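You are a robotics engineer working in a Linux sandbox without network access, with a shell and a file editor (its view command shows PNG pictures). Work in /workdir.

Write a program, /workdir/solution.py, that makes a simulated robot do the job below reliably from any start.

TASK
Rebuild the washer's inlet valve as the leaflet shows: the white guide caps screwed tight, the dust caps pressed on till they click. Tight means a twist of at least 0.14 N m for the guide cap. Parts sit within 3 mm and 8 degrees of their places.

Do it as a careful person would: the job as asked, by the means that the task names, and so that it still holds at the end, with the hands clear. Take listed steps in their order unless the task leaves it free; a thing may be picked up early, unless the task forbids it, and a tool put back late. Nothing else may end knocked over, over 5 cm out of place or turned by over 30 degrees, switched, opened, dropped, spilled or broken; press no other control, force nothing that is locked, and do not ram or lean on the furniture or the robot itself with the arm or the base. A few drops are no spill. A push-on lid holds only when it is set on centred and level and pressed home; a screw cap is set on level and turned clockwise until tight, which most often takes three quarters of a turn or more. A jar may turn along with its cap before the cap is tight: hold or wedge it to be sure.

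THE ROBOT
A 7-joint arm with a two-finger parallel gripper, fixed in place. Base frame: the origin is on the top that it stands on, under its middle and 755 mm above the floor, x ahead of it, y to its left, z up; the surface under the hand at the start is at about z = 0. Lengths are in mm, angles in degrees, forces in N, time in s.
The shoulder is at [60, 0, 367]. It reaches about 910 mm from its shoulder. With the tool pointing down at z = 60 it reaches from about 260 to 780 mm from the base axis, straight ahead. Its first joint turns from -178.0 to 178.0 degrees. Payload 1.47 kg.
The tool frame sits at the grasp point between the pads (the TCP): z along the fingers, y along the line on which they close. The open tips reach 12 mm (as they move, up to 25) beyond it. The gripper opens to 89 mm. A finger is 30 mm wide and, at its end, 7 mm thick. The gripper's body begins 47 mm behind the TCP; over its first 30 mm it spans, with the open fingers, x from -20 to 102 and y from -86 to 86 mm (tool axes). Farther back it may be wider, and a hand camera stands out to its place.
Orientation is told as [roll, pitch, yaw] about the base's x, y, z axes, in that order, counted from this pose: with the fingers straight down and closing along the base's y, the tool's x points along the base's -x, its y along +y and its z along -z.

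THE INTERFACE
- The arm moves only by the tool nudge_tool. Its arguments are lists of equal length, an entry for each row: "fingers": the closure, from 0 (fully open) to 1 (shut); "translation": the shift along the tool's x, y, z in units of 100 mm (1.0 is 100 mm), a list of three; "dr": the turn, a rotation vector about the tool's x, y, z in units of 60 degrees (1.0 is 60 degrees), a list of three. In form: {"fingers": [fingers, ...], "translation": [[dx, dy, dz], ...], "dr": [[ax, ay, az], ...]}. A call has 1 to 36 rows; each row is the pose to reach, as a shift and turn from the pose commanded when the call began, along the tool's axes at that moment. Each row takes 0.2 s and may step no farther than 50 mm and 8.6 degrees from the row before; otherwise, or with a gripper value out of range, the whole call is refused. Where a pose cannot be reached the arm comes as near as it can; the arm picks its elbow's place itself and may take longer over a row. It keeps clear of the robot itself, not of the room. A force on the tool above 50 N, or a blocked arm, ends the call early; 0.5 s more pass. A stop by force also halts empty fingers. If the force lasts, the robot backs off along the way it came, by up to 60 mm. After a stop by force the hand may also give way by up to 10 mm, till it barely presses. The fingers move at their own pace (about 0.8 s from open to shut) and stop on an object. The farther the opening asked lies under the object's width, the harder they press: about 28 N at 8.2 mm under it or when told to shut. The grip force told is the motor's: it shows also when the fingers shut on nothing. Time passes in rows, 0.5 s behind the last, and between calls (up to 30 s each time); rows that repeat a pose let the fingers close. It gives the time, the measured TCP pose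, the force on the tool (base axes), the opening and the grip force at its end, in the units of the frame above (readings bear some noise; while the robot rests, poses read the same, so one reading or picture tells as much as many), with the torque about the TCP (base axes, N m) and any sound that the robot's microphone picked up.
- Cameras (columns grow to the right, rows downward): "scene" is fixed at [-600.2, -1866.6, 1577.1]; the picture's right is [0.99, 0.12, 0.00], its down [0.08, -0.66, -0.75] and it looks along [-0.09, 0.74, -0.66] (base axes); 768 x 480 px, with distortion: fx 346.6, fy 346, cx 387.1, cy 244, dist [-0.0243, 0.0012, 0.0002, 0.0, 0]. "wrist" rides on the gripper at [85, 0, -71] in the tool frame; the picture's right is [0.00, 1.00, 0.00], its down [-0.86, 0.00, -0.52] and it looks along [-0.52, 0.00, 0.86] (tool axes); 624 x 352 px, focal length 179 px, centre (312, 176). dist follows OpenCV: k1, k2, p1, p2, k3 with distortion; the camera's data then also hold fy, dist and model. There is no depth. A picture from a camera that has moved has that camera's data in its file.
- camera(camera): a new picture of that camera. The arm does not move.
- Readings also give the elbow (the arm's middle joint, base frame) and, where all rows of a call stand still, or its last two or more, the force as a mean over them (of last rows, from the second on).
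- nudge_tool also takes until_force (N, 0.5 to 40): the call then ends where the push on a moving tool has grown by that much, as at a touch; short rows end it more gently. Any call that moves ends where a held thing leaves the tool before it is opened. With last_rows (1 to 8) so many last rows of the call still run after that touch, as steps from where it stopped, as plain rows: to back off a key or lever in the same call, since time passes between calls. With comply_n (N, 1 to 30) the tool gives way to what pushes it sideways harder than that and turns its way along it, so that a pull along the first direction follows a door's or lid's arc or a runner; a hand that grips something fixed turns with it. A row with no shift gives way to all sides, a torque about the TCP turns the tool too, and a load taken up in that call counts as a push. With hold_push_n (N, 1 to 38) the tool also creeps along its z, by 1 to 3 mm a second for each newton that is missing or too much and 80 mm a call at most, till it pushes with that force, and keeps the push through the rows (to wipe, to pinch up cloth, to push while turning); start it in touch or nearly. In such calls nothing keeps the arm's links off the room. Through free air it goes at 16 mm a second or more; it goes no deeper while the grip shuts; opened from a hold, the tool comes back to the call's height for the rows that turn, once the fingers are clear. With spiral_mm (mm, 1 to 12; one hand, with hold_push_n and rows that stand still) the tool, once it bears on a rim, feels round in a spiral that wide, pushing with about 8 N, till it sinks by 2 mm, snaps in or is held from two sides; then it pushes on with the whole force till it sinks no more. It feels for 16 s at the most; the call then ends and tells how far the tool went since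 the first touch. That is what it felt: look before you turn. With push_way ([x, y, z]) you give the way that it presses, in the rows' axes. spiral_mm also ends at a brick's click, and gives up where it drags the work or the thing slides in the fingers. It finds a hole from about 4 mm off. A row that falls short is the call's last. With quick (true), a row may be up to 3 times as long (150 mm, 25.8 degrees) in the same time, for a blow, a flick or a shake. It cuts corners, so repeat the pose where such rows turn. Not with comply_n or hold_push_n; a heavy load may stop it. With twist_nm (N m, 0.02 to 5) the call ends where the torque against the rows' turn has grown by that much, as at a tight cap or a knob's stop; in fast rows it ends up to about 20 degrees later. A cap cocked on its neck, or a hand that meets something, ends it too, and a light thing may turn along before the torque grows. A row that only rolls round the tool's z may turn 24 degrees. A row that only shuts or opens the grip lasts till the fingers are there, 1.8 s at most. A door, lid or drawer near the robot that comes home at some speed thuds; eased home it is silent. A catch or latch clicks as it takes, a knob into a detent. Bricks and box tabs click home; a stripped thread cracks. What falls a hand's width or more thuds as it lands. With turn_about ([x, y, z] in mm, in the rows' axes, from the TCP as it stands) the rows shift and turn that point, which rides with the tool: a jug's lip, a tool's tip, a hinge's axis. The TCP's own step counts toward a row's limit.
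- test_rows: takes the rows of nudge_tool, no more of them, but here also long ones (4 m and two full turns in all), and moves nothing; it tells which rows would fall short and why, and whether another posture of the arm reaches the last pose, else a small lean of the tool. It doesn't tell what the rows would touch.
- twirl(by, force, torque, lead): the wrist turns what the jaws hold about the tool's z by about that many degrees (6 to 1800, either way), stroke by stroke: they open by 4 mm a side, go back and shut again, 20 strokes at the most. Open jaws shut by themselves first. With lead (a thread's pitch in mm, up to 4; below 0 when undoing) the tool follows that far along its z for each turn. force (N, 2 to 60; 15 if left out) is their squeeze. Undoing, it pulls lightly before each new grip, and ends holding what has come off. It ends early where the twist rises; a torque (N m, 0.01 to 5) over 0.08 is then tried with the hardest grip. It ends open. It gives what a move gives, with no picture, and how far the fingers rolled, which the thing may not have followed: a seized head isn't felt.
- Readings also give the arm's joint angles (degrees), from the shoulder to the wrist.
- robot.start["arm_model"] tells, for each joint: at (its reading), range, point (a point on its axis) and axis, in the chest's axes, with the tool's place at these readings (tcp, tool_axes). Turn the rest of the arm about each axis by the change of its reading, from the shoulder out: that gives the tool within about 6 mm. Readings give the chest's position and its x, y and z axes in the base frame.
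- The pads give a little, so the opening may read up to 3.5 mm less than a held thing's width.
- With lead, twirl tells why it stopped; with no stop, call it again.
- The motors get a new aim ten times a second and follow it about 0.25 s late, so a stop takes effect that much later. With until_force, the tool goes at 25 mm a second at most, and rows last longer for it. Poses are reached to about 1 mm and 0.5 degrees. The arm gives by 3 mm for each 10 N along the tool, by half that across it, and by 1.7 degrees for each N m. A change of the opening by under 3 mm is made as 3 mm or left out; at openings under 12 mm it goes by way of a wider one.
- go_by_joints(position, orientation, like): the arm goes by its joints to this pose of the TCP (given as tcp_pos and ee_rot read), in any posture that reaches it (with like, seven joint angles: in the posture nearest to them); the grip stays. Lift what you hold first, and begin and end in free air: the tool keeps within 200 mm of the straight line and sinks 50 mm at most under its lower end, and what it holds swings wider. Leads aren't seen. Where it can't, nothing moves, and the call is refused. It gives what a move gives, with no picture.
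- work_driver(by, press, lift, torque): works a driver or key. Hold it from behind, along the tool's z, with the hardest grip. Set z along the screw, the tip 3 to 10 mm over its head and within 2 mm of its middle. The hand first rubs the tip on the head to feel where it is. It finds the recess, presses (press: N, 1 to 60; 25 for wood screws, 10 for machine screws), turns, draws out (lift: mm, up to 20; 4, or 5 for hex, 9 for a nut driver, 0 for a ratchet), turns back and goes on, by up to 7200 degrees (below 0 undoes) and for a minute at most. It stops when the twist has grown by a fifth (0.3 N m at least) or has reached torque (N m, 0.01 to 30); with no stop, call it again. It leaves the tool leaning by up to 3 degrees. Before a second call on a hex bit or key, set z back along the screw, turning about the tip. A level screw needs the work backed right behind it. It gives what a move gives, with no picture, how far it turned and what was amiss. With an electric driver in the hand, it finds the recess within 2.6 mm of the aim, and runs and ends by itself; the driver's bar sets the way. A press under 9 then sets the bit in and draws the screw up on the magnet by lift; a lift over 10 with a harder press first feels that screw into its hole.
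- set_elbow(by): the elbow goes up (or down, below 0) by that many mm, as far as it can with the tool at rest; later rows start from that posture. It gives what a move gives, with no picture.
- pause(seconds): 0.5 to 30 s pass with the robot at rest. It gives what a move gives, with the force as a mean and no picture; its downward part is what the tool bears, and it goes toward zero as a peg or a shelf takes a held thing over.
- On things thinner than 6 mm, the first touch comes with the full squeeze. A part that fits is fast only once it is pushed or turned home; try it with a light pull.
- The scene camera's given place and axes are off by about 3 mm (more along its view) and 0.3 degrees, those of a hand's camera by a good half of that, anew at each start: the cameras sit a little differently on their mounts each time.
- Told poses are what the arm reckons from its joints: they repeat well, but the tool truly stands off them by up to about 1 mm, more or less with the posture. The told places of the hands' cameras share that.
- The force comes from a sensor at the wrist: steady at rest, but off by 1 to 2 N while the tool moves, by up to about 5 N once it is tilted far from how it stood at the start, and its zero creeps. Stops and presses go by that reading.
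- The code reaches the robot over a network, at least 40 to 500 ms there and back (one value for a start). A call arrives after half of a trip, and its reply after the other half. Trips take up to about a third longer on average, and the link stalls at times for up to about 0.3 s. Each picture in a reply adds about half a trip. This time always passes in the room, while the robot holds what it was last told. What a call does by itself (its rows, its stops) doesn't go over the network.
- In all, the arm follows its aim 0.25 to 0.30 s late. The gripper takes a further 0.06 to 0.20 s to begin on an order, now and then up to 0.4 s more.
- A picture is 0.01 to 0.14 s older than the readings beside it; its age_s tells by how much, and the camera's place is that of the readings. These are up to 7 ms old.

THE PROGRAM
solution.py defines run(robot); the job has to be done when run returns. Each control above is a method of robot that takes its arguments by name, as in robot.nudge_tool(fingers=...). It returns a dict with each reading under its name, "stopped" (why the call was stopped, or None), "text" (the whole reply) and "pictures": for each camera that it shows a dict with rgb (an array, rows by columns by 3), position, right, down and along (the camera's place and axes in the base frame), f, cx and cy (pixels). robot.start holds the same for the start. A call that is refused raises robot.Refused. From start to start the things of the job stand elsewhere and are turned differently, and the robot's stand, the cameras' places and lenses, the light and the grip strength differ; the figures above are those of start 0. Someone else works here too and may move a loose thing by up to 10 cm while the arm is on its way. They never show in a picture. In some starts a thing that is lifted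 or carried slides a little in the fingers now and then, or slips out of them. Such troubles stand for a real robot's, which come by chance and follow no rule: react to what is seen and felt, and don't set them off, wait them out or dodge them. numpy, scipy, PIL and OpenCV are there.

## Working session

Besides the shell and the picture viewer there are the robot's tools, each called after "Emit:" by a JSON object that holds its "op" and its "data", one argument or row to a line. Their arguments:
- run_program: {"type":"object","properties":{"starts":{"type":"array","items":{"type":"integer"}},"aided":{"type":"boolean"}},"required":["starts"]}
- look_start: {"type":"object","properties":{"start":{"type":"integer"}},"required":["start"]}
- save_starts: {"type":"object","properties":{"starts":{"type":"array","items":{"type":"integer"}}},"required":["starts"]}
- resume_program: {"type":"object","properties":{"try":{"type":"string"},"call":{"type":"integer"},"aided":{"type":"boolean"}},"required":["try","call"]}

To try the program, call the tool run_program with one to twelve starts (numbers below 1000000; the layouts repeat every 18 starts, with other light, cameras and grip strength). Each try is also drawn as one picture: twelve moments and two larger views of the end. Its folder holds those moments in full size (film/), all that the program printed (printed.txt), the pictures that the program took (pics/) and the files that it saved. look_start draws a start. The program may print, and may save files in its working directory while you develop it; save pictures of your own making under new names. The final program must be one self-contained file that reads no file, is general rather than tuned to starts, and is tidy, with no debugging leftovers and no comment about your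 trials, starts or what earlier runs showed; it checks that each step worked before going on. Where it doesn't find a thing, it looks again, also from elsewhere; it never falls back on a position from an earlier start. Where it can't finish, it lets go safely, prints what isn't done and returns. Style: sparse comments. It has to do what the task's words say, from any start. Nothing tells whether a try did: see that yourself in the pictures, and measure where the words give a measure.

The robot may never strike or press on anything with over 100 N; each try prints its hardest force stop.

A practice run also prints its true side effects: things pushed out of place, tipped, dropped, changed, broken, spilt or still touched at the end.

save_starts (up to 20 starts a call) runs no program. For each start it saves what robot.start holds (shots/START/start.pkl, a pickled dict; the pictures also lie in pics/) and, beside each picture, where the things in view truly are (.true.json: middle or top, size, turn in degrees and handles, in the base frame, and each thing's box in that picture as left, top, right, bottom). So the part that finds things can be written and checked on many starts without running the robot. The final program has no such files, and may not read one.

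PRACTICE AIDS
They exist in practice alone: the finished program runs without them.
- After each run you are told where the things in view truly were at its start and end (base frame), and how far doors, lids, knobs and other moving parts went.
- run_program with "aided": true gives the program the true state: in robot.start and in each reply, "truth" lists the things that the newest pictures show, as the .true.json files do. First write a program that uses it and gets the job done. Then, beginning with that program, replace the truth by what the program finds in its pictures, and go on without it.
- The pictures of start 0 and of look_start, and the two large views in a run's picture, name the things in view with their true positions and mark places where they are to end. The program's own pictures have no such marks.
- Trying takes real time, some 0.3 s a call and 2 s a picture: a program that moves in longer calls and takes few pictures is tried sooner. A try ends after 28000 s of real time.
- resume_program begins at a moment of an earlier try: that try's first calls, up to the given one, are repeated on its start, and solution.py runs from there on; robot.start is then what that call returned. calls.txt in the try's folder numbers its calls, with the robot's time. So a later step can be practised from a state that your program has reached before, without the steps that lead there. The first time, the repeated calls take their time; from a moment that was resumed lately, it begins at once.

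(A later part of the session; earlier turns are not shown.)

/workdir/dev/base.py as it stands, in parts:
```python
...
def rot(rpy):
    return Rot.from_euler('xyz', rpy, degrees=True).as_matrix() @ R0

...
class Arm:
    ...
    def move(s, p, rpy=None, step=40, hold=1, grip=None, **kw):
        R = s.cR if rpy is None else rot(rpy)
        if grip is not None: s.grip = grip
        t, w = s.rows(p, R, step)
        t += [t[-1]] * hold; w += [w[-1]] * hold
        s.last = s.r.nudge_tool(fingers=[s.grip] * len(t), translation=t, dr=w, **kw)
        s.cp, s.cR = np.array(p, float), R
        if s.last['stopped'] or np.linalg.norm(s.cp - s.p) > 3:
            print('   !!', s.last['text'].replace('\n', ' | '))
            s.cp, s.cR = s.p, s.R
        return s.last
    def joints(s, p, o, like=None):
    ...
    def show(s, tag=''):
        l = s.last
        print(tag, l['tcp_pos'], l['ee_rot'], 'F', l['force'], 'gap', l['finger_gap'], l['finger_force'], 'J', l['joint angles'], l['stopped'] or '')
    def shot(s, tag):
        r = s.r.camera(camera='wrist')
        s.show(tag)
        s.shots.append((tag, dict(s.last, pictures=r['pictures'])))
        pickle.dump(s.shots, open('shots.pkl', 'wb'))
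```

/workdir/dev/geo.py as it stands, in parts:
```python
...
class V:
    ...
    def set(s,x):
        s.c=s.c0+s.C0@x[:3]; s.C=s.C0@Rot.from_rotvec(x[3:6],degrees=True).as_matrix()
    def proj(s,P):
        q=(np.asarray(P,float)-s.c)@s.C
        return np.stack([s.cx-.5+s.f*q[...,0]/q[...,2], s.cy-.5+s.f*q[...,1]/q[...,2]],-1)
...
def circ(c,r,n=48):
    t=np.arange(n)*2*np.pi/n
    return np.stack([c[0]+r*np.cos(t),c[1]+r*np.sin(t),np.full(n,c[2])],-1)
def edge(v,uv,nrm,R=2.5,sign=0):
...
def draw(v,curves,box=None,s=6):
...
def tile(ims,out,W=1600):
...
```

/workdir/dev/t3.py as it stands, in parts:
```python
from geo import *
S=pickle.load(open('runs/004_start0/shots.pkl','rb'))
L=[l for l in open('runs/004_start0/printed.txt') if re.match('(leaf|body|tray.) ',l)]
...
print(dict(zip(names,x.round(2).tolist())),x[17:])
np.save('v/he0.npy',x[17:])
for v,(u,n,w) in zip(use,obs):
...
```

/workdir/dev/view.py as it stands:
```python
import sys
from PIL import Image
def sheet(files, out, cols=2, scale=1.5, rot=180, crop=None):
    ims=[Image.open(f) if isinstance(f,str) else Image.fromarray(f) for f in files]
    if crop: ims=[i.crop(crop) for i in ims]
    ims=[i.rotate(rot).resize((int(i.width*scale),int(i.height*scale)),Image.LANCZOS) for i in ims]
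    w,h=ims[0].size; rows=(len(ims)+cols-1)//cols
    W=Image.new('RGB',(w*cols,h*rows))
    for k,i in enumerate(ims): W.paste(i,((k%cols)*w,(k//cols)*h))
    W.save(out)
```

```bash
cd /workdir; head -60 runs/005_start0/printed.txt | grep -v '!!'| cut -c1-150; grep touch runs/005_start0/printed.txt | cut -c1-100;  python3 -c "
import sys,pickle; sys.path.insert(0,'dev')
from view import *
S=pickle.load(open('runs/005_start0/shots.pkl','rb'))
im=[r['pictures']['wrist']['rgb'] for t,r in S]
sheet(im[:7:2],'v/a.png',2,2.5,crop=(200,150,424,330))
sheet(im[7:],'v/b.png',2,1.3, crop=(30,0,594,290))
"
```

```text
J [330.0, -229.7, 279.1] [0.1, 0.0, 90.1] F [0.5, -0.2, -0.1] gap 88.8 0.1 J [-45.5, -19.0, 4.9, 144.3, 1.9, 54.7, 48.0] 
 [219.5, -235.7, 129.7] [0.1, 0.0, 89.9] F [-0.1, 0.0, 0.1] gap 88.8 0.1 J [-51.7, -8.6, -4.7, 166.5, -2.0, 22.2, 35.6] 
   [ 220. -236.  130.] [-0.1  0.2  0. ] [0.0, 0.0, 89.9] [-51.7, -8.7, -4.7, 166.5, -2.0, 22.2, 35.7]
   [ 220. -236.  130.] [-0.1  0.2  0. ] [0.1, 0.0, 89.9] [-51.7, -8.7, -4.7, 166.5, -2.0, 22.2, 35.7]
   [ 220. -236.  130.] [-0.1  0.2  0. ] [0.1, 0.0, 89.9] [-51.7, -8.7, -4.7, 166.5, -2.0, 22.2, 35.7]
   [ 220.3 -236.   130. ] [-0.4  0.2  0. ] [0.1, 0.0, 89.9] [-51.7, -8.7, -4.7, 166.5, -2.0, 22.2, 35.7]
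   [ 220.6 -236.   130. ] [0.5 0.3 0.1] [0.0, 0.1, 89.9] [-51.6, -8.6, -4.6, 166.4, -2.0, 22.2, 35.8]
   [ 220.9 -236.   130. ] [0.1 0.3 0. ] [0.1, 0.0, 89.9] [-51.6, -8.6, -4.6, 166.4, -2.0, 22.2, 35.8]
   [ 221.2 -236.   130. ] [-0.2  0.3  0.1] [0.0, 0.0, 89.9] [-51.6, -8.6, -4.6, 166.4, -2.0, 22.2, 35.8]
   [ 221.5 -236.   130. ] [ 0.2  0.3 -0.1] [0.0, 0.1, 89.9] [-51.5, -8.5, -4.5, 166.3, -1.9, 22.2, 36.0]
   [ 221.2 -236.   130. ] [-0.4  0.3 -0.1] [0.1, 0.0, 89.9] [-51.6, -8.6, -4.6, 166.4, -2.0, 22.2, 35.8]
   [ 220.9 -236.   130. ] [ 0.   0.3 -0.1] [0.0, 0.0, 89.9] [-51.6, -8.6, -4.6, 166.4, -2.0, 22.2, 35.8]
   [ 220.6 -236.   130. ] [ 0.3  0.3 -0.1] [0.1, 0.0, 89.9] [-51.6, -8.6, -4.6, 166.4, -2.0, 22.2, 35.8]
   [ 220.3 -236.   130. ] [-0.6  0.1 -0.4] [0.1, 0.0, 89.9] [-51.7, -8.6, -4.7, 166.5, -2.0, 22.2, 35.7]
   [ 220. -236.  130.] [-0.2  0.1 -0.3] [0.0, 0.0, 89.9] [-51.7, -8.6, -4.7, 166.5, -2.0, 22.2, 35.7]
   [ 220.  -235.7  130. ] [-0.2 -0.2 -0.3] [0.0, 0.0, 89.9] [-51.7, -8.6, -4.7, 166.5, -2.0, 22.2, 35.7]
   [ 220.  -235.4  130. ] [-0.2 -0.5 -0.3] [0.1, 0.0, 89.9] [-51.7, -8.6, -4.7, 166.5, -2.0, 22.2, 35.7]
   [ 220.  -235.1  130. ] [-0.3  0.2 -0.4] [0.1, 0.0, 89.9] [-51.6, -8.8, -4.6, 166.6, -2.1, 22.1, 35.8]
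   [ 220.  -234.8  130. ] [-0.3 -0.2 -0.4] [0.0, 0.0, 89.9] [-51.6, -8.8, -4.6, 166.6, -2.0, 22.1, 35.8]
   [ 220.  -234.5  130. ] [-0.3 -0.5 -0.4] [0.1, 0.0, 89.9] [-51.6, -8.8, -4.6, 166.6, -2.0, 22.1, 35.8]
   [ 220.  -234.8  130. ] [-0.3 -0.2 -0.4] [0.1, 0.0, 89.9] [-51.6, -8.8, -4.6, 166.6, -2.0, 22.1, 35.8]
   [ 220.  -235.1  130. ] [-0.3  0.1 -0.4] [0.1, 0.0, 89.9] [-51.6, -8.8, -4.6, 166.6, -2.0, 22.1, 35.8]
   [ 220.  -235.4  130. ] [-0.3  0.4 -0.4] [0.1, 0.0, 89.9] [-51.6, -8.8, -4.6, 166.6, -2.0, 22.1, 35.8]
   [ 220.  -235.7  130. ] [-0.2 -0.1 -0.3] [0.0, 0.0, 89.9] [-51.7, -8.6, -4.7, 166.4, -2.0, 22.1, 35.7]
   [ 220. -236.  130.] [-0.2  0.3 -0.3] [0.1, 0.0, 89.9] [-51.7, -8.6, -4.7, 166.5, -2.0, 22.1, 35.7]
   [ 220. -236.  125.] [-0.1  0.3 -0.3] [0.1, 0.0, 89.9] [-51.6, -7.3, -4.8, 166.5, -1.9, 20.8, 35.6]
   [ 220. -236.  120.] [-0.2  0.   0.6] [0.0, 0.0, 89.9] [-51.5, -6.1, -4.8, 166.5, -1.7, 19.6, 35.5]
   [ 220. -236.  115.] [-0.1 -0.3  0.1] [0.0, 0.1, 89.9] [-51.3, -4.6, -4.9, 166.4, -1.5, 18.1, 35.3]
   [ 220. -236.  110.] [-0.1 -0.1  0.4] [0.0, 0.0, 89.9] [-51.2, -3.3, -4.9, 166.4, -1.2, 16.8, 35.1]
   [ 220. -236.  105.] [-0.1  0.   0.2] [0.1, 0.0, 89.9] [-51.1, -1.8, -5.0, 166.4, -0.8, 15.4, 34.8]
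   [ 220. -236.  100.] [-0.1 -0.3  0.4] [0.0, 0.0, 89.9] [-51.0, -0.4, -5.0, 166.3, -0.4, 14.1, 34.5]
   [ 220. -236.  130.] [-0.5 -0.1 -0.2] [0.0, 0.1, 89.9] [-51.4, -8.7, -5.1, 166.5, -2.2, 22.2, 35.7]
   [ 220. -236.  125.] [-0.4 -0.2  0.3] [0.1, 0.0, 89.9] [-51.3, -7.4, -5.2, 166.5, -2.1, 20.9, 35.6]
   [ 220. -236.  120.] [0.3 0.  0.2] [0.0, 0.1, 89.9] [-51.1, -6.0, -5.1, 166.4, -1.8, 19.5, 35.6]
   [ 220. -236.  115.] [-0.2  0.1  0. ] [0.1, 0.0, 89.9] [-51.0, -4.6, -5.3, 166.5, -1.6, 18.1, 35.3]
   [ 220. -236.  110.] [-0.2  0.  -0.1] [0.1, 0.0, 89.9] [-50.9, -3.2, -5.3, 166.5, -1.2, 16.7, 35.1]
   [ 220. -236.  105.] [-0.3 -0.2  0. ] [0.1, 0.0, 89.9] [-50.7, -1.8, -5.4, 166.4, -0.9, 15.4, 34.8]
   [ 220. -236.  100.] [-0.2 -0.4 -0.1] [0.1, 0.0, 89.9] [-50.6, -0.2, -5.4, 166.3, -0.4, 14.0, 34.5]
   [ 220. -236.  130.] [-0.1 -0.2  0.3] [0.0, 0.0, 89.9] [-51.0, -8.7, -5.4, 166.4, -2.3, 22.3, 35.9]
grip 0.2 [219.9, -236.2, 130.2] [0.1, 0.0, 89.9] F [-0.1, -0.3, -0.4] gap 70.8 0.2 J [-51.0, -8.7, -5.4, 166.4, -2.3, 22.3, 35.9] 
grip 0.4 [219.9, -236.2, 130.1] [0.1, 0.0, 89.9] F [-0.1, -0.1, -0.5] gap 52.9 0.2 J [-51.0, -8.7, -5.4, 166.4, -2.3, 22.3, 35.9] 
grip 0.6 [219.9, -236.2, 130.1] [0.1, 0.0, 89.9] F [0.1, -0.2, -0.4] gap 36.1 0.1 J [-51.0, -8.7, -5.4, 166.4, -2.3, 22.3, 35.9] 
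grip 0.7 [219.9, -236.1, 130.1] [0.1, 0.0, 89.9] F [0.0, -0.3, -0.3] gap 26.9 0.0 J [-51.0, -8.7, -5.4, 166.4, -2.3, 22.3, 35.9] 
grip 0.8 [219.9, -236.1, 130.0] [0.1, 0.0, 89.9] F [0.0, 0.0, -0.3] gap 17.9 0.0 J [-51.0, -8.7, -5.4, 166.4, -2.3, 22.2, 35.9] 
grip 0.9 [219.9, -236.1, 130.0] [0.1, 0.0, 89.9] F [-0.1, -0.2, -0.5] gap 8.1 0.0 J [-51.0, -8.7, -5.4, 166.4, -2.3, 22.2, 35.9] 
grip 1.0 [219.9, -236.1, 130.0] [0.1, 0.0, 89.9] F [0.0, -0.2, -0.3] gap 0.0 22.6 J [-51.0, -8.7, -5.4, 166.4, -2.3, 22.2, 35.9] 
tray2 [296.8, -479.8, 69.7] [0.0, 0.1, 89.9] F [0.1, -0.3, -0.3] gap 44.5 0.0 J [-58.8, 36.7, -4.9, 112.6, 5.7, 30.8, 22.5] 
tray2 [234.5, -510.3, 69.8] [0.0, 0.1, 89.9] F [0.1, -0.1, -0.3] gap 44.5 0.1 J [-65.6, 37.3, -5.6, 111.5, 6.5, 31.3, 14.6] 
tray2 [234.6, -439.8, 50.6] [0.0, 0.2, 89.9] F [-0.1, 0.0, -0.1] gap 44.5 0.0 J [-62.3, 32.1, -5.3, 126.6, 7.6, 21.4, 16.3] 
tray2 [260.4, -544.9, 70.6] [0.2, -0.1, -0.2] F [0.1, -0.1, -0.2] gap 44.5 0.1 J [-49.7, 46.0, -22.6, 99.3, 25.7, 40.0, 94.0] 
tray2 [330.0, -544.7, 49.6] [0.2, -0.1, -0.1] F [-0.1, 0.1, -0.2] gap 44.5 0.1 J [-45.8, 52.8, -21.5, 90.4, 26.1, 42.1, 100.9] 
tray2 [249.9, -544.9, 80.0] [0.2, -0.1, 170.1] F [-0.1, -0.1, -0.3] gap 44.5 0.1 J [-80.3, 41.7, 10.5, 101.7, -11.8, 37.5, -53.2] 
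tray2 [139.9, -544.7, 69.7] [0.2, -0.1, 170.0] F [0.1, 0.0, -0.2] gap 44.5 0.1 J [-90.6, 39.1, 9.2, 108.6, -10.9, 32.9, -64.2] 
touch [329.8, -400.2, 24.4] [0.0, 0.1, 180.0] F [0.1, -0.1, 0.1] gap 0.0 21.1 J [-69.1, 38.2, 11.2, 122.7, -19.5, 20.7, -41.9] stopped in row 13: the 
touch [330.8, -400.0, 25.5] [0.1, -0.1, 180.0] F [0.0, 0.1, 0.3] gap 17.9 0.1 J [-68.6, 38.1, 10.9, 122.6, -19.4, 21.0, -41.8] stopped in row 12: the 
touch [330.0, -400.3, 24.8] [0.1, -0.1, 180.0] F [-0.1, 0.0, 0.2] gap 36.1 0.1 J [-68.5, 38.1, 10.8, 122.6, -19.2, 20.8, -42.0] stopped in row 12: the
touch [329.8, -400.2, 24.4] [0.0, 0.1, 180.0] F [0.1, -0.1, 0.1] gap 0.0 21.1 J [-69.1, 38.2, 11.2, 
touch [330.8, -400.0, 25.5] [0.1, -0.1, 180.0] F [0.0, 0.1, 0.3] gap 17.9 0.1 J [-68.6, 38.1, 10.9, 
touch [330.0, -400.3, 24.8] [0.1, -0.1, 180.0] F [-0.1, 0.0, 0.2] gap 36.1 0.1 J [-68.5, 38.1, 10.8,
touch [329.9, -399.5, 25.9] [-0.1, 0.0, 179.9] F [-0.1, 0.0, -0.1] gap 52.9 0.1 J [-68.6, 37.9, 10.9
touch [329.7, -399.5, 17.5] [-0.1, 0.0, 180.0] F [-0.3, 0.4, 0.6] gap 88.8 0.0 J [-68.1, 39.2, 10.2,
```

View /workdir/v/a.png

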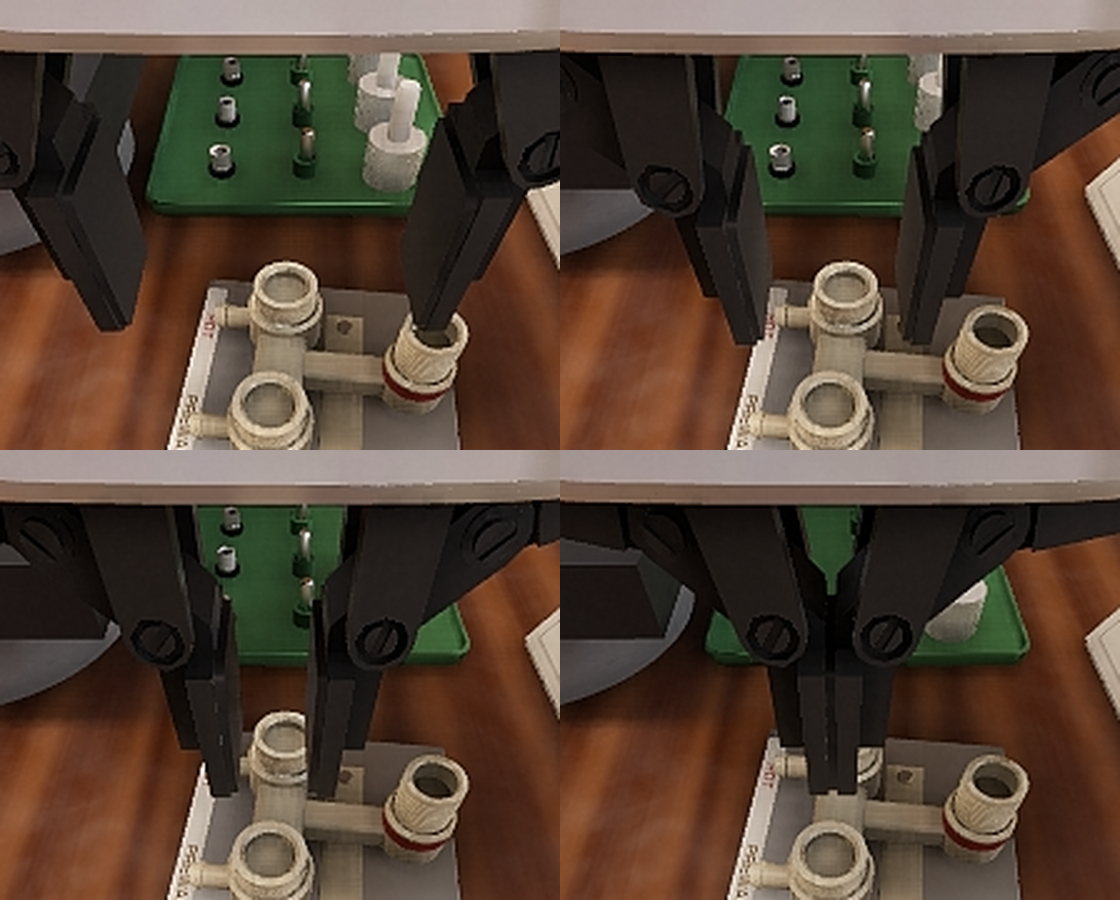

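View /workdir/v/b.png

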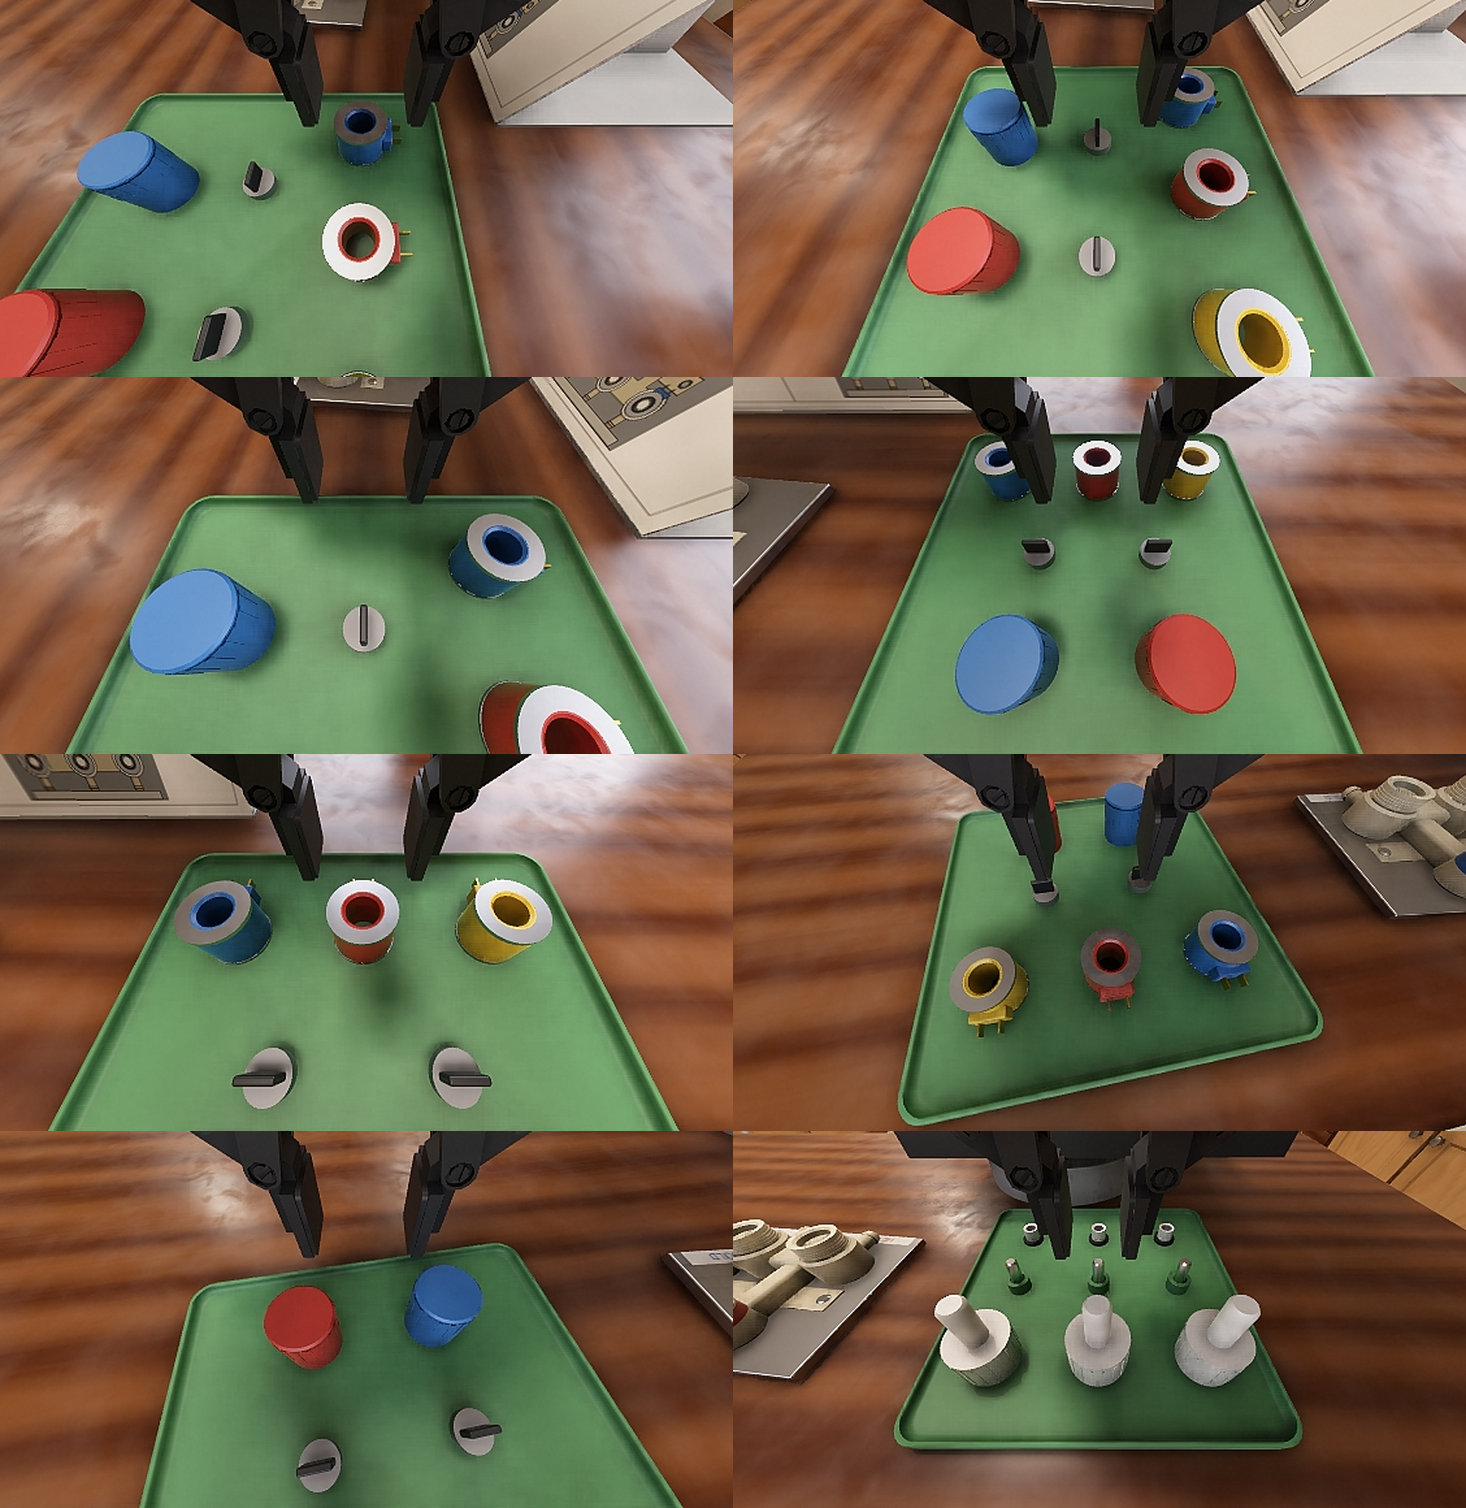

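```bash
cd /workdir/dev; cat > t4.py <<'EOF'
from geo import *
S4=pickle.load(open('runs/004_start0/shots.pkl','rb')); S5=pickle.load(open('runs/005_start0/shots.pkl','rb'))
he=np.load('v/he0.npy'); 
A=[V(r['pictures']['wrist']) for t,r in S4]; B=[V(r['pictures']['wrist']) for t,r in S5]
for v in A+B: v.set(he); v.c=v.c+[0,0,.85]
def fit(name,vs,ctrs,r,z,sign=0,arc=None):
    x=np.r_[r,z,np.ravel(ctrs)].astype(float)
    def model(x): return [circ((x[2+2*k],x[3+2*k],x[1]),x[0],32) for k in range(len(ctrs))]
    for Rr in (2,1.5,1.2,1.2):
        obs=[]
        for v in vs:
            U=[];Nn=[];W=[]
            for c in model(x):
                uv=v.proj(c); tg=np.roll(uv,-1,0)-np.roll(uv,1,0); tg/=np.linalg.norm(tg,axis=1)[:,None]
                n=np.c_[-tg[:,1],tg[:,0]]; e,g=edge(v,uv,n,Rr,sign)
                U.append(e);Nn.append(n);W.append(np.clip((g-6)/15,0,1))
            obs.append((np.concatenate(U),np.concatenate(Nn),np.concatenate(W)))
        def res(x):
            P=np.concatenate(model(x)); return np.concatenate([((v.proj(P)-u)*n).sum(1)*w for v,(u,n,w) in zip(vs,obs)])
        x=least_squares(res,x,loss='cauchy',f_scale=.3).x
    print(name,'r %.2f z %.2f'%(x[0],x[1]),x[2:]-np.ravel(ctrs))
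    return model(x)
t1=[A[21],A[22],A[23],B[14],A[12],A[5]]; t2=B[7:14]
D=[(180,y) for y in (-20,45,110)]; P=[(240,y) for y in (-20,45,110)]; G=[(300,y) for y in (-25,45,115)]
C=[(297,y) for y in (-480,-545,-610)]; K=[(178,-510),(178,-580)]; F=[(235,-510),(235,-580)]
d=fit('boss out',t1,D,7.3,21,-1)+fit('boss in',t1,D,5,21,1)+fit('disc',t1,D,10,9,1)
p=fit('plunger',t1,P,4,35)+fit('holder',t1,P,8,16)
g=fit('tube',t1,G,7,65,-1)+fit('cap',t1,G,18,35,-1)+fit('capfoot',t1,G,19,5,-1)
c=fit('coil out',t2,C,15,33)+fit('coil in',t2,C,9.5,33)+fit('coil hole',t2,C,7.7,32,1)
k=fit('dust',t2,K,15.5,44)+fit('dustfoot',t2,K,16,5)
f=fit('screen',t2,F,9,13,-1)+fit('screenfoot',t2,F,9,5,1)
tile([draw(A[12],d[::3],s=7),draw(A[23],d[1::3],s=8),draw(B[14],d[1::3],s=10),draw(B[14],p[1::3],s=8),draw(A[12],p[::3],s=8),draw(B[14],g[2::3],s=4),draw(B[14],g[1::3],s=4),draw(B[11],c[1::3],s=5),draw(B[12],c[::3],box=(150,60,260,180),s=4),draw(B[10],k[::2],s=3),draw(B[10],f[::2],box=(345,130,385,180),s=8),draw(B[8],f[::2],box=(295,150,330,210),s=8)],'v/a.png',1500)
EOF
python3 t4.py
```

```text
boss out r 6.97 z 21.67 [-0.02  0.61 -0.13  0.68 -0.1   0.62]
boss in r 4.65 z 21.20 [ 0.07  0.57  0.03  0.5  -0.01  0.51]
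disc r 10.13 z 7.54 [-0.03  0.48 -0.06  0.67 -0.15  0.76]
plunger r 3.11 z 35.63 [-0.    0.66 -0.05  0.76 -0.12  0.73]
holder r 7.15 z 16.27 [-0.02 -1.   -0.03 -1.19 -1.11 -0.92]
tube r 6.06 z 65.60 [-0.05  0.29  0.02  0.62 -0.05  1.16]
cap r 19.12 z 33.54 [-0.02  0.48 -0.05  0.65 -0.14  1.05]
capfoot r 18.97 z 5.50 [ 0.02  0.5  -0.04  0.63 -0.04  0.99]
coil out r 15.88 z 33.64 [-1.67  0.79 -1.64  0.69 -1.58  0.53]
coil in r 8.89 z 32.46 [-0.43  1.46 -0.38  0.75 -0.62 -0.17]
coil hole r 8.28 z 33.27 [-1.22 -0.16 -0.87 -0.01 -0.66  0.19]
dust r 15.84 z 43.71 [0.3  0.58 0.21 0.62]
dustfoot r 15.76 z 5.93 [0.27 0.56 0.31 0.61]
screen r 9.05 z 14.57 [0.21 0.73 0.24 0.62]
screenfoot r 9.17 z 7.58 [0.14 0.81 0.34 0.51]
```

View /workdir/v/a.png

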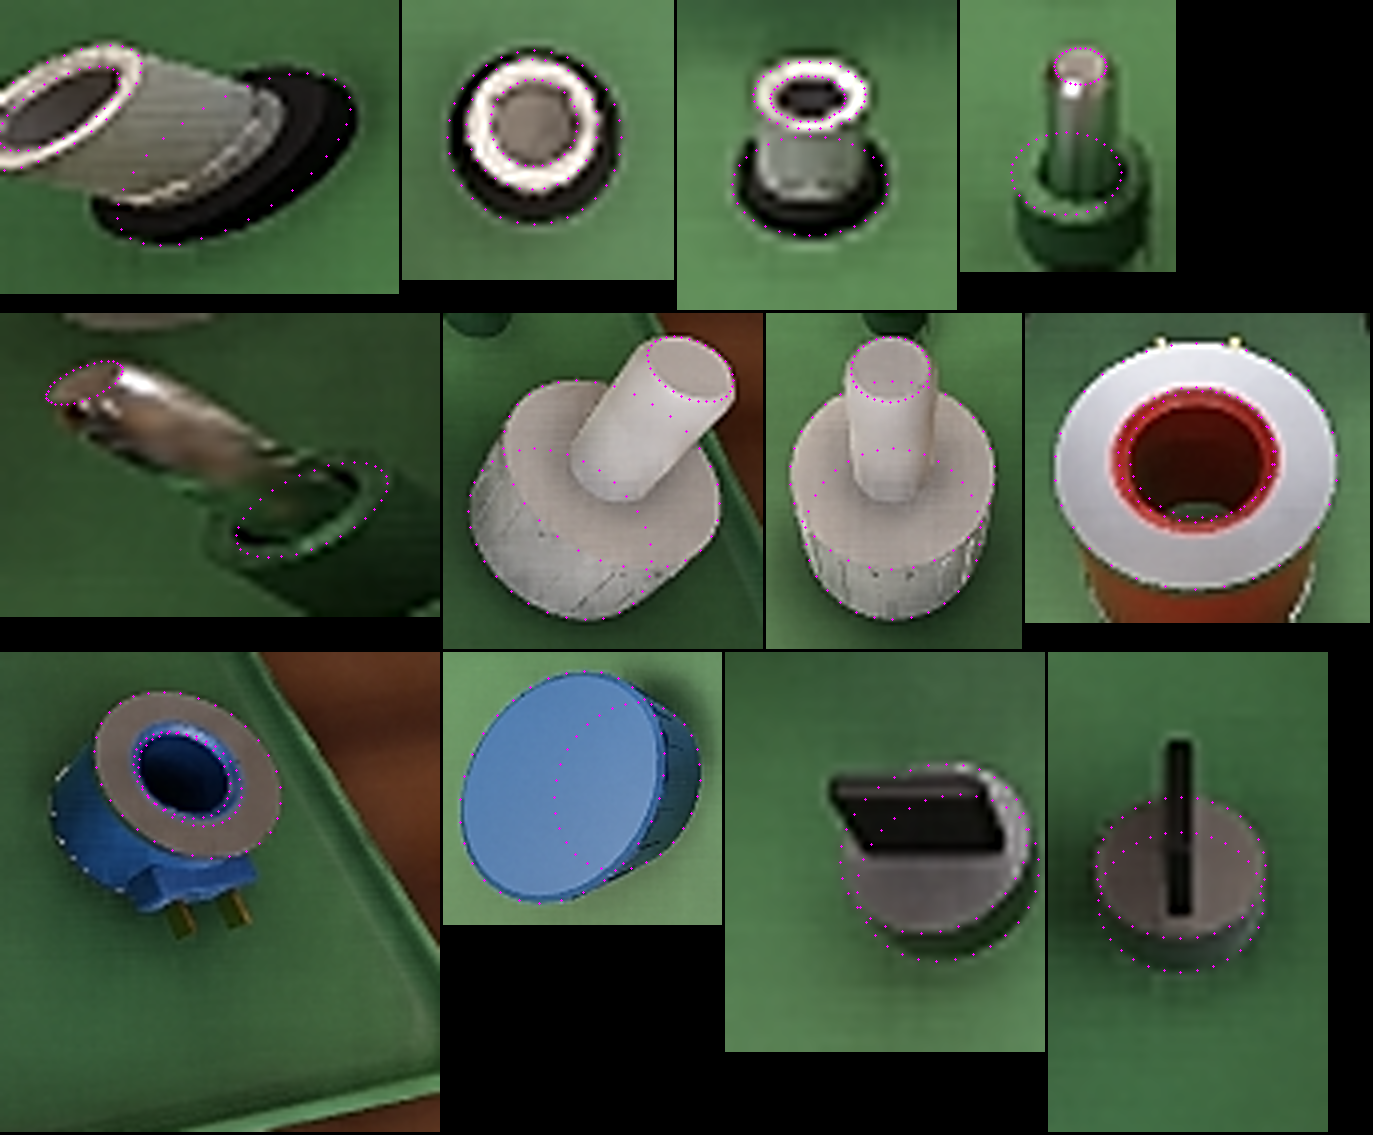

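```bash
cd /workdir; python3 - <<'EOF'
s=open('dev/base.py').read()
s=s.replace("""            print('   !!', s.last['text'].replace('\\n', ' | '))
""","""            print('   !!', (s.last['stopped'] or 'short')[:70])
""")
s=s.replace("""        print(tag, l['tcp_pos'], l['ee_rot'], 'F', l['force'], 'gap', l['finger_gap'], l['finger_force'], 'J', l['joint angles'], l['stopped'] or '')""",
"""        known = ('clock', 'tcp_pos', 'ee_rot', 'force', 'wrist_torque', 'finger_gap', 'finger_force', 'joint angles', 'elbow', 'joints allow', 'chest')
        extra = [t[:200] for t in l['text'].split('\\n') if not t.startswith(known)]
        print(tag, l['tcp_pos'], l['ee_rot'], 'F', l['force'], 'Tz', l['wrist_torque'][2], 'gap', l['finger_gap'], l['finger_force'], 'J', [round(j) for j in l['joint angles']], extra or '')""")
s=s.replace("""        s.show(tag)
        s.shots.append((tag, dict(s.last, pictures=r['pictures'])))
        pickle.dump(s.shots, open('shots.pkl', 'wb'))""","""        s.show(tag)
        s.shots.append((tag, dict(s.last, pictures=r['pictures'], truth=r.get('truth'))))
        s.truth = r.get('truth')""")
open('dev/base.py','w').write(s)
EOF
cat > dev/e4.py <<'EOF'
def tip(gap): return 12 + math.sqrt(55**2 - (gap / 2 - 8.9)**2) - 42.04
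def clo(gap): return min(1, max(0, 1 - gap / 88.8))
def run(robot):
    a = Arm(robot)
    try: job(a, robot)
    finally: pickle.dump(a.shots, open('shots.pkl', 'wb'))

def job(a, robot):
    known = {}
    def look(tag):
        a.shot(tag)
        new = {}
        for t in a.truth: new.setdefault(t['name'], []).append(t)
        for k, v in new.items():
            if len(v) >= len(known.get(k, [])): known[k] = v
    def near(name, p):
        c = [t for t in a.truth if t['name'] == name] or known[name]
        return min(c, key=lambda t: np.linalg.norm(np.array(t['centre'])[:len(p)] - p))
    def body():
        t = known['inlet valve body'][0]
        return np.array(t['centre'][:2]), t['yaw']
    def post(u, v):
        c, yaw = body(); y = math.radians(yaw)
        return c + [u * math.cos(y) - v * math.sin(y), u * math.sin(y) + v * math.cos(y)]
    def at(xy, z, o, gap, **kw):
        R = rot(o)
        return a.move(np.r_[xy, z] - R[:, 2] * tip(gap), o, **kw)
    p = a.p
    a.move([min(p[0], 380), min(p[1], -200), 330])
    a.joints([300, -260, 250], [0, 0, 180], [-45, -15, 0, 145, 0, 50, -45]); look('over')
    a.move([330, -520, 140], [0, 0, 180], grip=clo(50)); look('survey')
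    a.move([280, -260, 140], [0, 0, 180]); look('survey')
    c, _ = body()
    for yaw in (90, 0, 90, 180, 260):
        a.move([c[0], c[1], 110], [0, 0, yaw]); look('calib')
    a.move([330, -200, 140], [0, 0, 180])
    a.move([300, 30, 110], [0, -15, 180]); look('survey')
    seats = [(-64, -20), (0, -20), (64, -20)]; inlets = [(-36, 45), (36, 45)]
    plan = [('valve diaphragm', s, 14, 16, 7, 16, 180, 45, 40) for s in seats]
    plan += [('steel plunger', s, 9, 30, 11, 8, 180, 56, 44) for s in seats]
    plan += [('guide cap', s, 38, 28, 13, 0, 180, 75, 36) for s in seats]
    plan += [(n + ' solenoid coil', s, 31, 28, 14, 0, 180, 93, 60) for n, s in zip(('red', 'yellow', 'blue'), seats)]
    plan += [('inlet screen', s, 3, 22, 6, 0, 90, 56, 42) for s in inlets]
    plan += [(n + ' dust cap', s, 32, 39, 16, 0, 180, 64, 38) for n, s in zip(('red', 'blue'), inlets)]
    first = {k: [t['centre'] for t in v] for k, v in known.items()}
    for name, s, w, h, depth, tilt, yaw, mouth, bottom in plan:
        print('=====', name, s)
        o = [0, -tilt, yaw]
        xy = np.array(first[name].pop(0)[:2])
        if 'coil' in name: xy = xy - [1.6, 0]
        zg = 5 + h - depth
        rad = xy - [60, 0]; out = xy + rad / np.linalg.norm(rad) * max(0, 230 - np.linalg.norm(rad))
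        at(out, 105, o, w, grip=clo(w + 14))
        at(xy, max(zg + 30, 75 if name == 'guide cap' else 0), o, w); look('pre')
        t = near(name, xy); print('   truth', t['centre'], t['yaw'], t['tilt'])
        xy = np.array(t['centre'][:2]) - ([1.6, 0] if 'coil' in name else [0, 0])
        at(xy, zg + 12, o, w, step=15); at(xy, zg, o, w, step=6)
        at(xy, zg, o, w, grip=clo(w - 9), hold=3); look('shut')
        at(xy, zg + 22, o, w, step=10); look('lift')
        up = zg - 5 + 105
        at(out, up, o, w, step=25)
        tg = post(*s); by = body()[1] + 90
        if name == 'inlet screen' or 'coil' in name: o = [0, 0, yaw + by]
        at(tg, max(up, zg - 5 + mouth + 30), o, w, step=30)
        at(tg, zg - 5 + mouth + 30, o, w); look('hover')
        t = near(name, a.p); print('   truth', t['centre'], t['yaw'], t['tilt'], 'body', body())
        if a.last['finger_gap'] < w - 4 or a.last['finger_gap'] < 1:
            print('LOST'); a.move([300, -150, 180], [0, 0, 180]); look('lost'); print(t); continue
        tg = post(*s)
        at(tg, zg - 5 + mouth + 4, o, w, step=10); look('near')
        z = mouth + 4
        while z > bottom - 8:
            z -= 2
            at(tg, zg - 5 + z, o, w, step=1, hold=1)
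            print('    ', z, a.last['force'], (a.p - a.cp).round(1), a.last.get('sound', ''))
            if a.last['force'][2] > (30 if 'dust' in name else 5): break
        look('down')
        if name == 'guide cap':
            a.move(a.cp + [0, 0, 1])
            for k in range(4):
                a.last = robot.twirl(by=360, force=20, torque=0.2, lead=2); a.show('twirl')
                a.cp, a.cR = a.p, a.R
                if 'twist' in a.last['text']: break
        a.move(a.cp, grip=clo(w + 10), hold=3); look('open')
        a.move(np.r_[a.cp[:2], max(a.cp[2] + 30, 135)], step=15); look('after')
        t = near(name, tg); print('   truth', t['centre'], t['yaw'], t['tilt'], t['foot_top_z'], 'aim', tg.round(1), 'body', body())
    a.move([330, -250, 200], [0, 0, 180]); look('end')
EOF
cat dev/base.py dev/e4.py > solution.py
```

```text
(no output)
```

Emit:
{"op": "run_program", "data": {
  "starts": [0],
  "aided": true
}}

```text
start 0: the program ran to its end; ended at 893 s after 520 calls; force stops 0; side effects: none; picture: runs/006_start0/film.png
truly, at the start (base frame, mm): inlet valve body middle [237.0, -236.0, 28.0], turned -96.0 degrees; red solenoid coil middle [297.0, -545.0, 19.0], turned -90.0 degrees; yellow solenoid coil middle [297.0, -610.0, 19.0], turned -90.0 degrees; blue solenoid coil middle [297.0, -480.0, 19.0], turned -90.0 degrees; guide cap middle [300.0, 115.0, 35.0], turned -90.0 degrees; guide cap middle [300.0, 45.0, 35.0], turned -90.0 degrees; guide cap middle [300.0, -25.0, 35.0], turned -90.0 degrees; red dust cap middle [178.0, -580.0, 25.0], turned -90.0 degrees; blue dust cap middle [178.0, -510.0, 25.0], turned -90.0 degrees; inlet valve leaflet middle [490.0, -250.0, 133.0], turned -90.0 degrees;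 sparkling water jug middle [580.0, 120.0, 65.0], turned 0.0 degrees; green parts tray middle [240.0, 45.0, 8.0], turned -90.0 degrees
truly, at the end (base frame, mm): inlet valve body middle [234.0, -226.0, 28.0], turned -96.0 degrees; valve diaphragm middle [318.0, -96.0, 8.0], turned -38.0 degrees; red solenoid coil middle [293.0, -547.0, 19.0], turned -92.0 degrees; valve diaphragm middle [260.0, -97.0, 8.0], turned -108.0 degrees; yellow solenoid coil middle [216.0, -224.0, 76.0], turned -96.0 degrees; valve diaphragm middle [301.0, -86.0, 9.0], turned -65.0 degrees; blue solenoid coil middle [209.0, -288.0, 76.0], turned -96.0 degrees; guide cap middle [221.0, -160.0, 64.0], turned -86.0 degrees; guide cap middle [214.0, -224.0, 64.0], turned -99.0 degrees; guide cap middle [207.0, -288.0, 64.0], turned -88.0 degrees; red dust cap middle [282.0, -195.0, 55.0], turned -90.0 degrees; blue dust cap middle [275.0, -267.0, 55.0], turned -90.0 degrees; inlet valve leaflet middle [490.0, -250.0, 133.0], turned -90.0 degrees; green parts tray middle [240.0, -545.0, 6.0], turned -90.0 degrees; green parts tray middle [241.0, 46.0, 8.0], turned -90.0 degrees
-0.1, -0.3, -0.2] Tz -0.02 gap 41.7 0.0 J [23, -19, -73, 162, -40, 29, -13] 
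   truth [282.0, -195.0, 55.0] -90.0 0 [35.0, 74.0] aim [ 282.5 -194.9] body (array([ 234., -226.]), -96.0)
===== blue dust cap (36, 45)
pre [179.6, -509.9, 80.7] [0.2, 0.1, -179.7] F [-0.2, -0.5, -0.3] Tz -0.02 gap 45.6 0.1 J [59, -47, -133, 112, -51, 44, -44] 
   truth [178.0, -510.0, 25.0] -90.0 0
shut [179.3, -510.5, 51.1] [0.3, 0.2, -179.7] F [0.2, -0.5, -0.1] Tz -0.02 gap 31.6 22.7 J [61, -51, -136, 111, -54, 41, -42] ['mean force: [0.31, -0.45, -0.13]']
lift [179.0, -510.7, 73.2] [0.3, 0.1, -179.7] F [-0.1, -0.6, -0.2] Tz -0.02 gap 31.6 22.4 J [59, -48, -133, 112, -52, 43, -43] 
hover [275.2, -265.8, 139.8] [0.3, 0.2, -179.7] F [0.4, -0.3, -0.4] Tz -0.03 gap 31.6 21.8 J [33, -14, -89, 154, -29, 29, -30] 
   truth [274.0, -266.0, 113.0] -90.0 0 body (array([ 234., -226.]), -96.0)
near [274.9, -266.2, 113.9] [0.3, 0.2, -179.7] F [0.3, -0.4, -0.4] Tz -0.02 gap 31.6 22.6 J [55, -14, -112, 154, -34, 24, -26] 
     66 [0.2, -0.6, -0.4] [-0.3  0.5 -1.9] 
     64 [0.3, -0.4, -0.2] [ 0.7  0.8 -2.3] 
     62 [0.1, -0.7, -0.6] [ 0.   0.3 -1.9] 
     60 [0.5, -0.7, -0.4] [-0.1  0.4 -1.6] 
     58 [0.2, -0.3, -0.4] [-0.1  0.2 -1.8] 
     56 [0.6, -0.7, -0.2] [-0.4  0.2 -2.1] 
     54 [0.6, -0.6, -0.4] [-0.2  0.1 -2.4] 
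     52 [0.5, -0.4, -0.4] [ 0.   0.1 -1.6] 
     50 [0.6, -0.5, -0.2] [ 0.   0.1 -1.7] 
     48 [0.4, -0.5, -0.4] [ 0.   0.  -2.4] 
     46 [0.6, -0.7, -0.6] [ 0.   0.  -1.8] 
     44 [0.3, -0.5, -0.7] [ 0.2  0.  -2.1] 
     42 [0.2, -0.8, -0.4] [ 0.1  0.  -1.8] 
     40 [0.3, -0.5, -0.4] [ 0.3  0.  -1.9] 
     38 [0.5, -0.4, -0.2] [ 0.3  0.2 -2.2] 
     36 [0.5, -0.3, -0.2] [ 0.4 -0.1 -2.2] 
     34 [-0.8, 0.7, 7.6] [ 0.8 -0.5 -0.4] 
     32 [-0.1, 0.8, 9.8] [ 0.9 -0.5  1.6] 
   !! short
     30 [-1.3, 2.1, 15.8] [0. 0. 0.] 
down [276.1, -266.9, 80.5] [0.4, 0.2, -179.6] F [-1.3, 2.1, 15.8] Tz -0.03 gap 31.6 22.6 J [70, -22, -131, 151, -50, 21, -15] 
open [276.0, -266.9, 80.7] [0.3, 0.2, -179.7] F [0.4, -0.6, -0.1] Tz -0.03 gap 41.7 0.0 J [70, -22, -130, 151, -50, 22, -15] ['mean force: [0.3, -0.33, 0.02]']
   !! short
after [275.0, -266.0, 130.3] [0.3, 0.1, -179.7] F [0.5, -0.3, -0.4] Tz -0.03 gap 41.7 0.1 J [42, -12, -98, 154, -28, 26, -31] 
   truth [275.0, -267.0, 55.0] -90.0 0 [35.0, 74.0] aim [ 275.  -266.5] body (array([ 234., -226.]), -96.0)
end [330.4, -250.8, 200.3] [0.0, 0.2, 179.8] F [0.3, -0.4, -0.3] Tz -0.02 gap 41.7 0.1 J [25, -18, -69, 147, -25, 43, -24]
```

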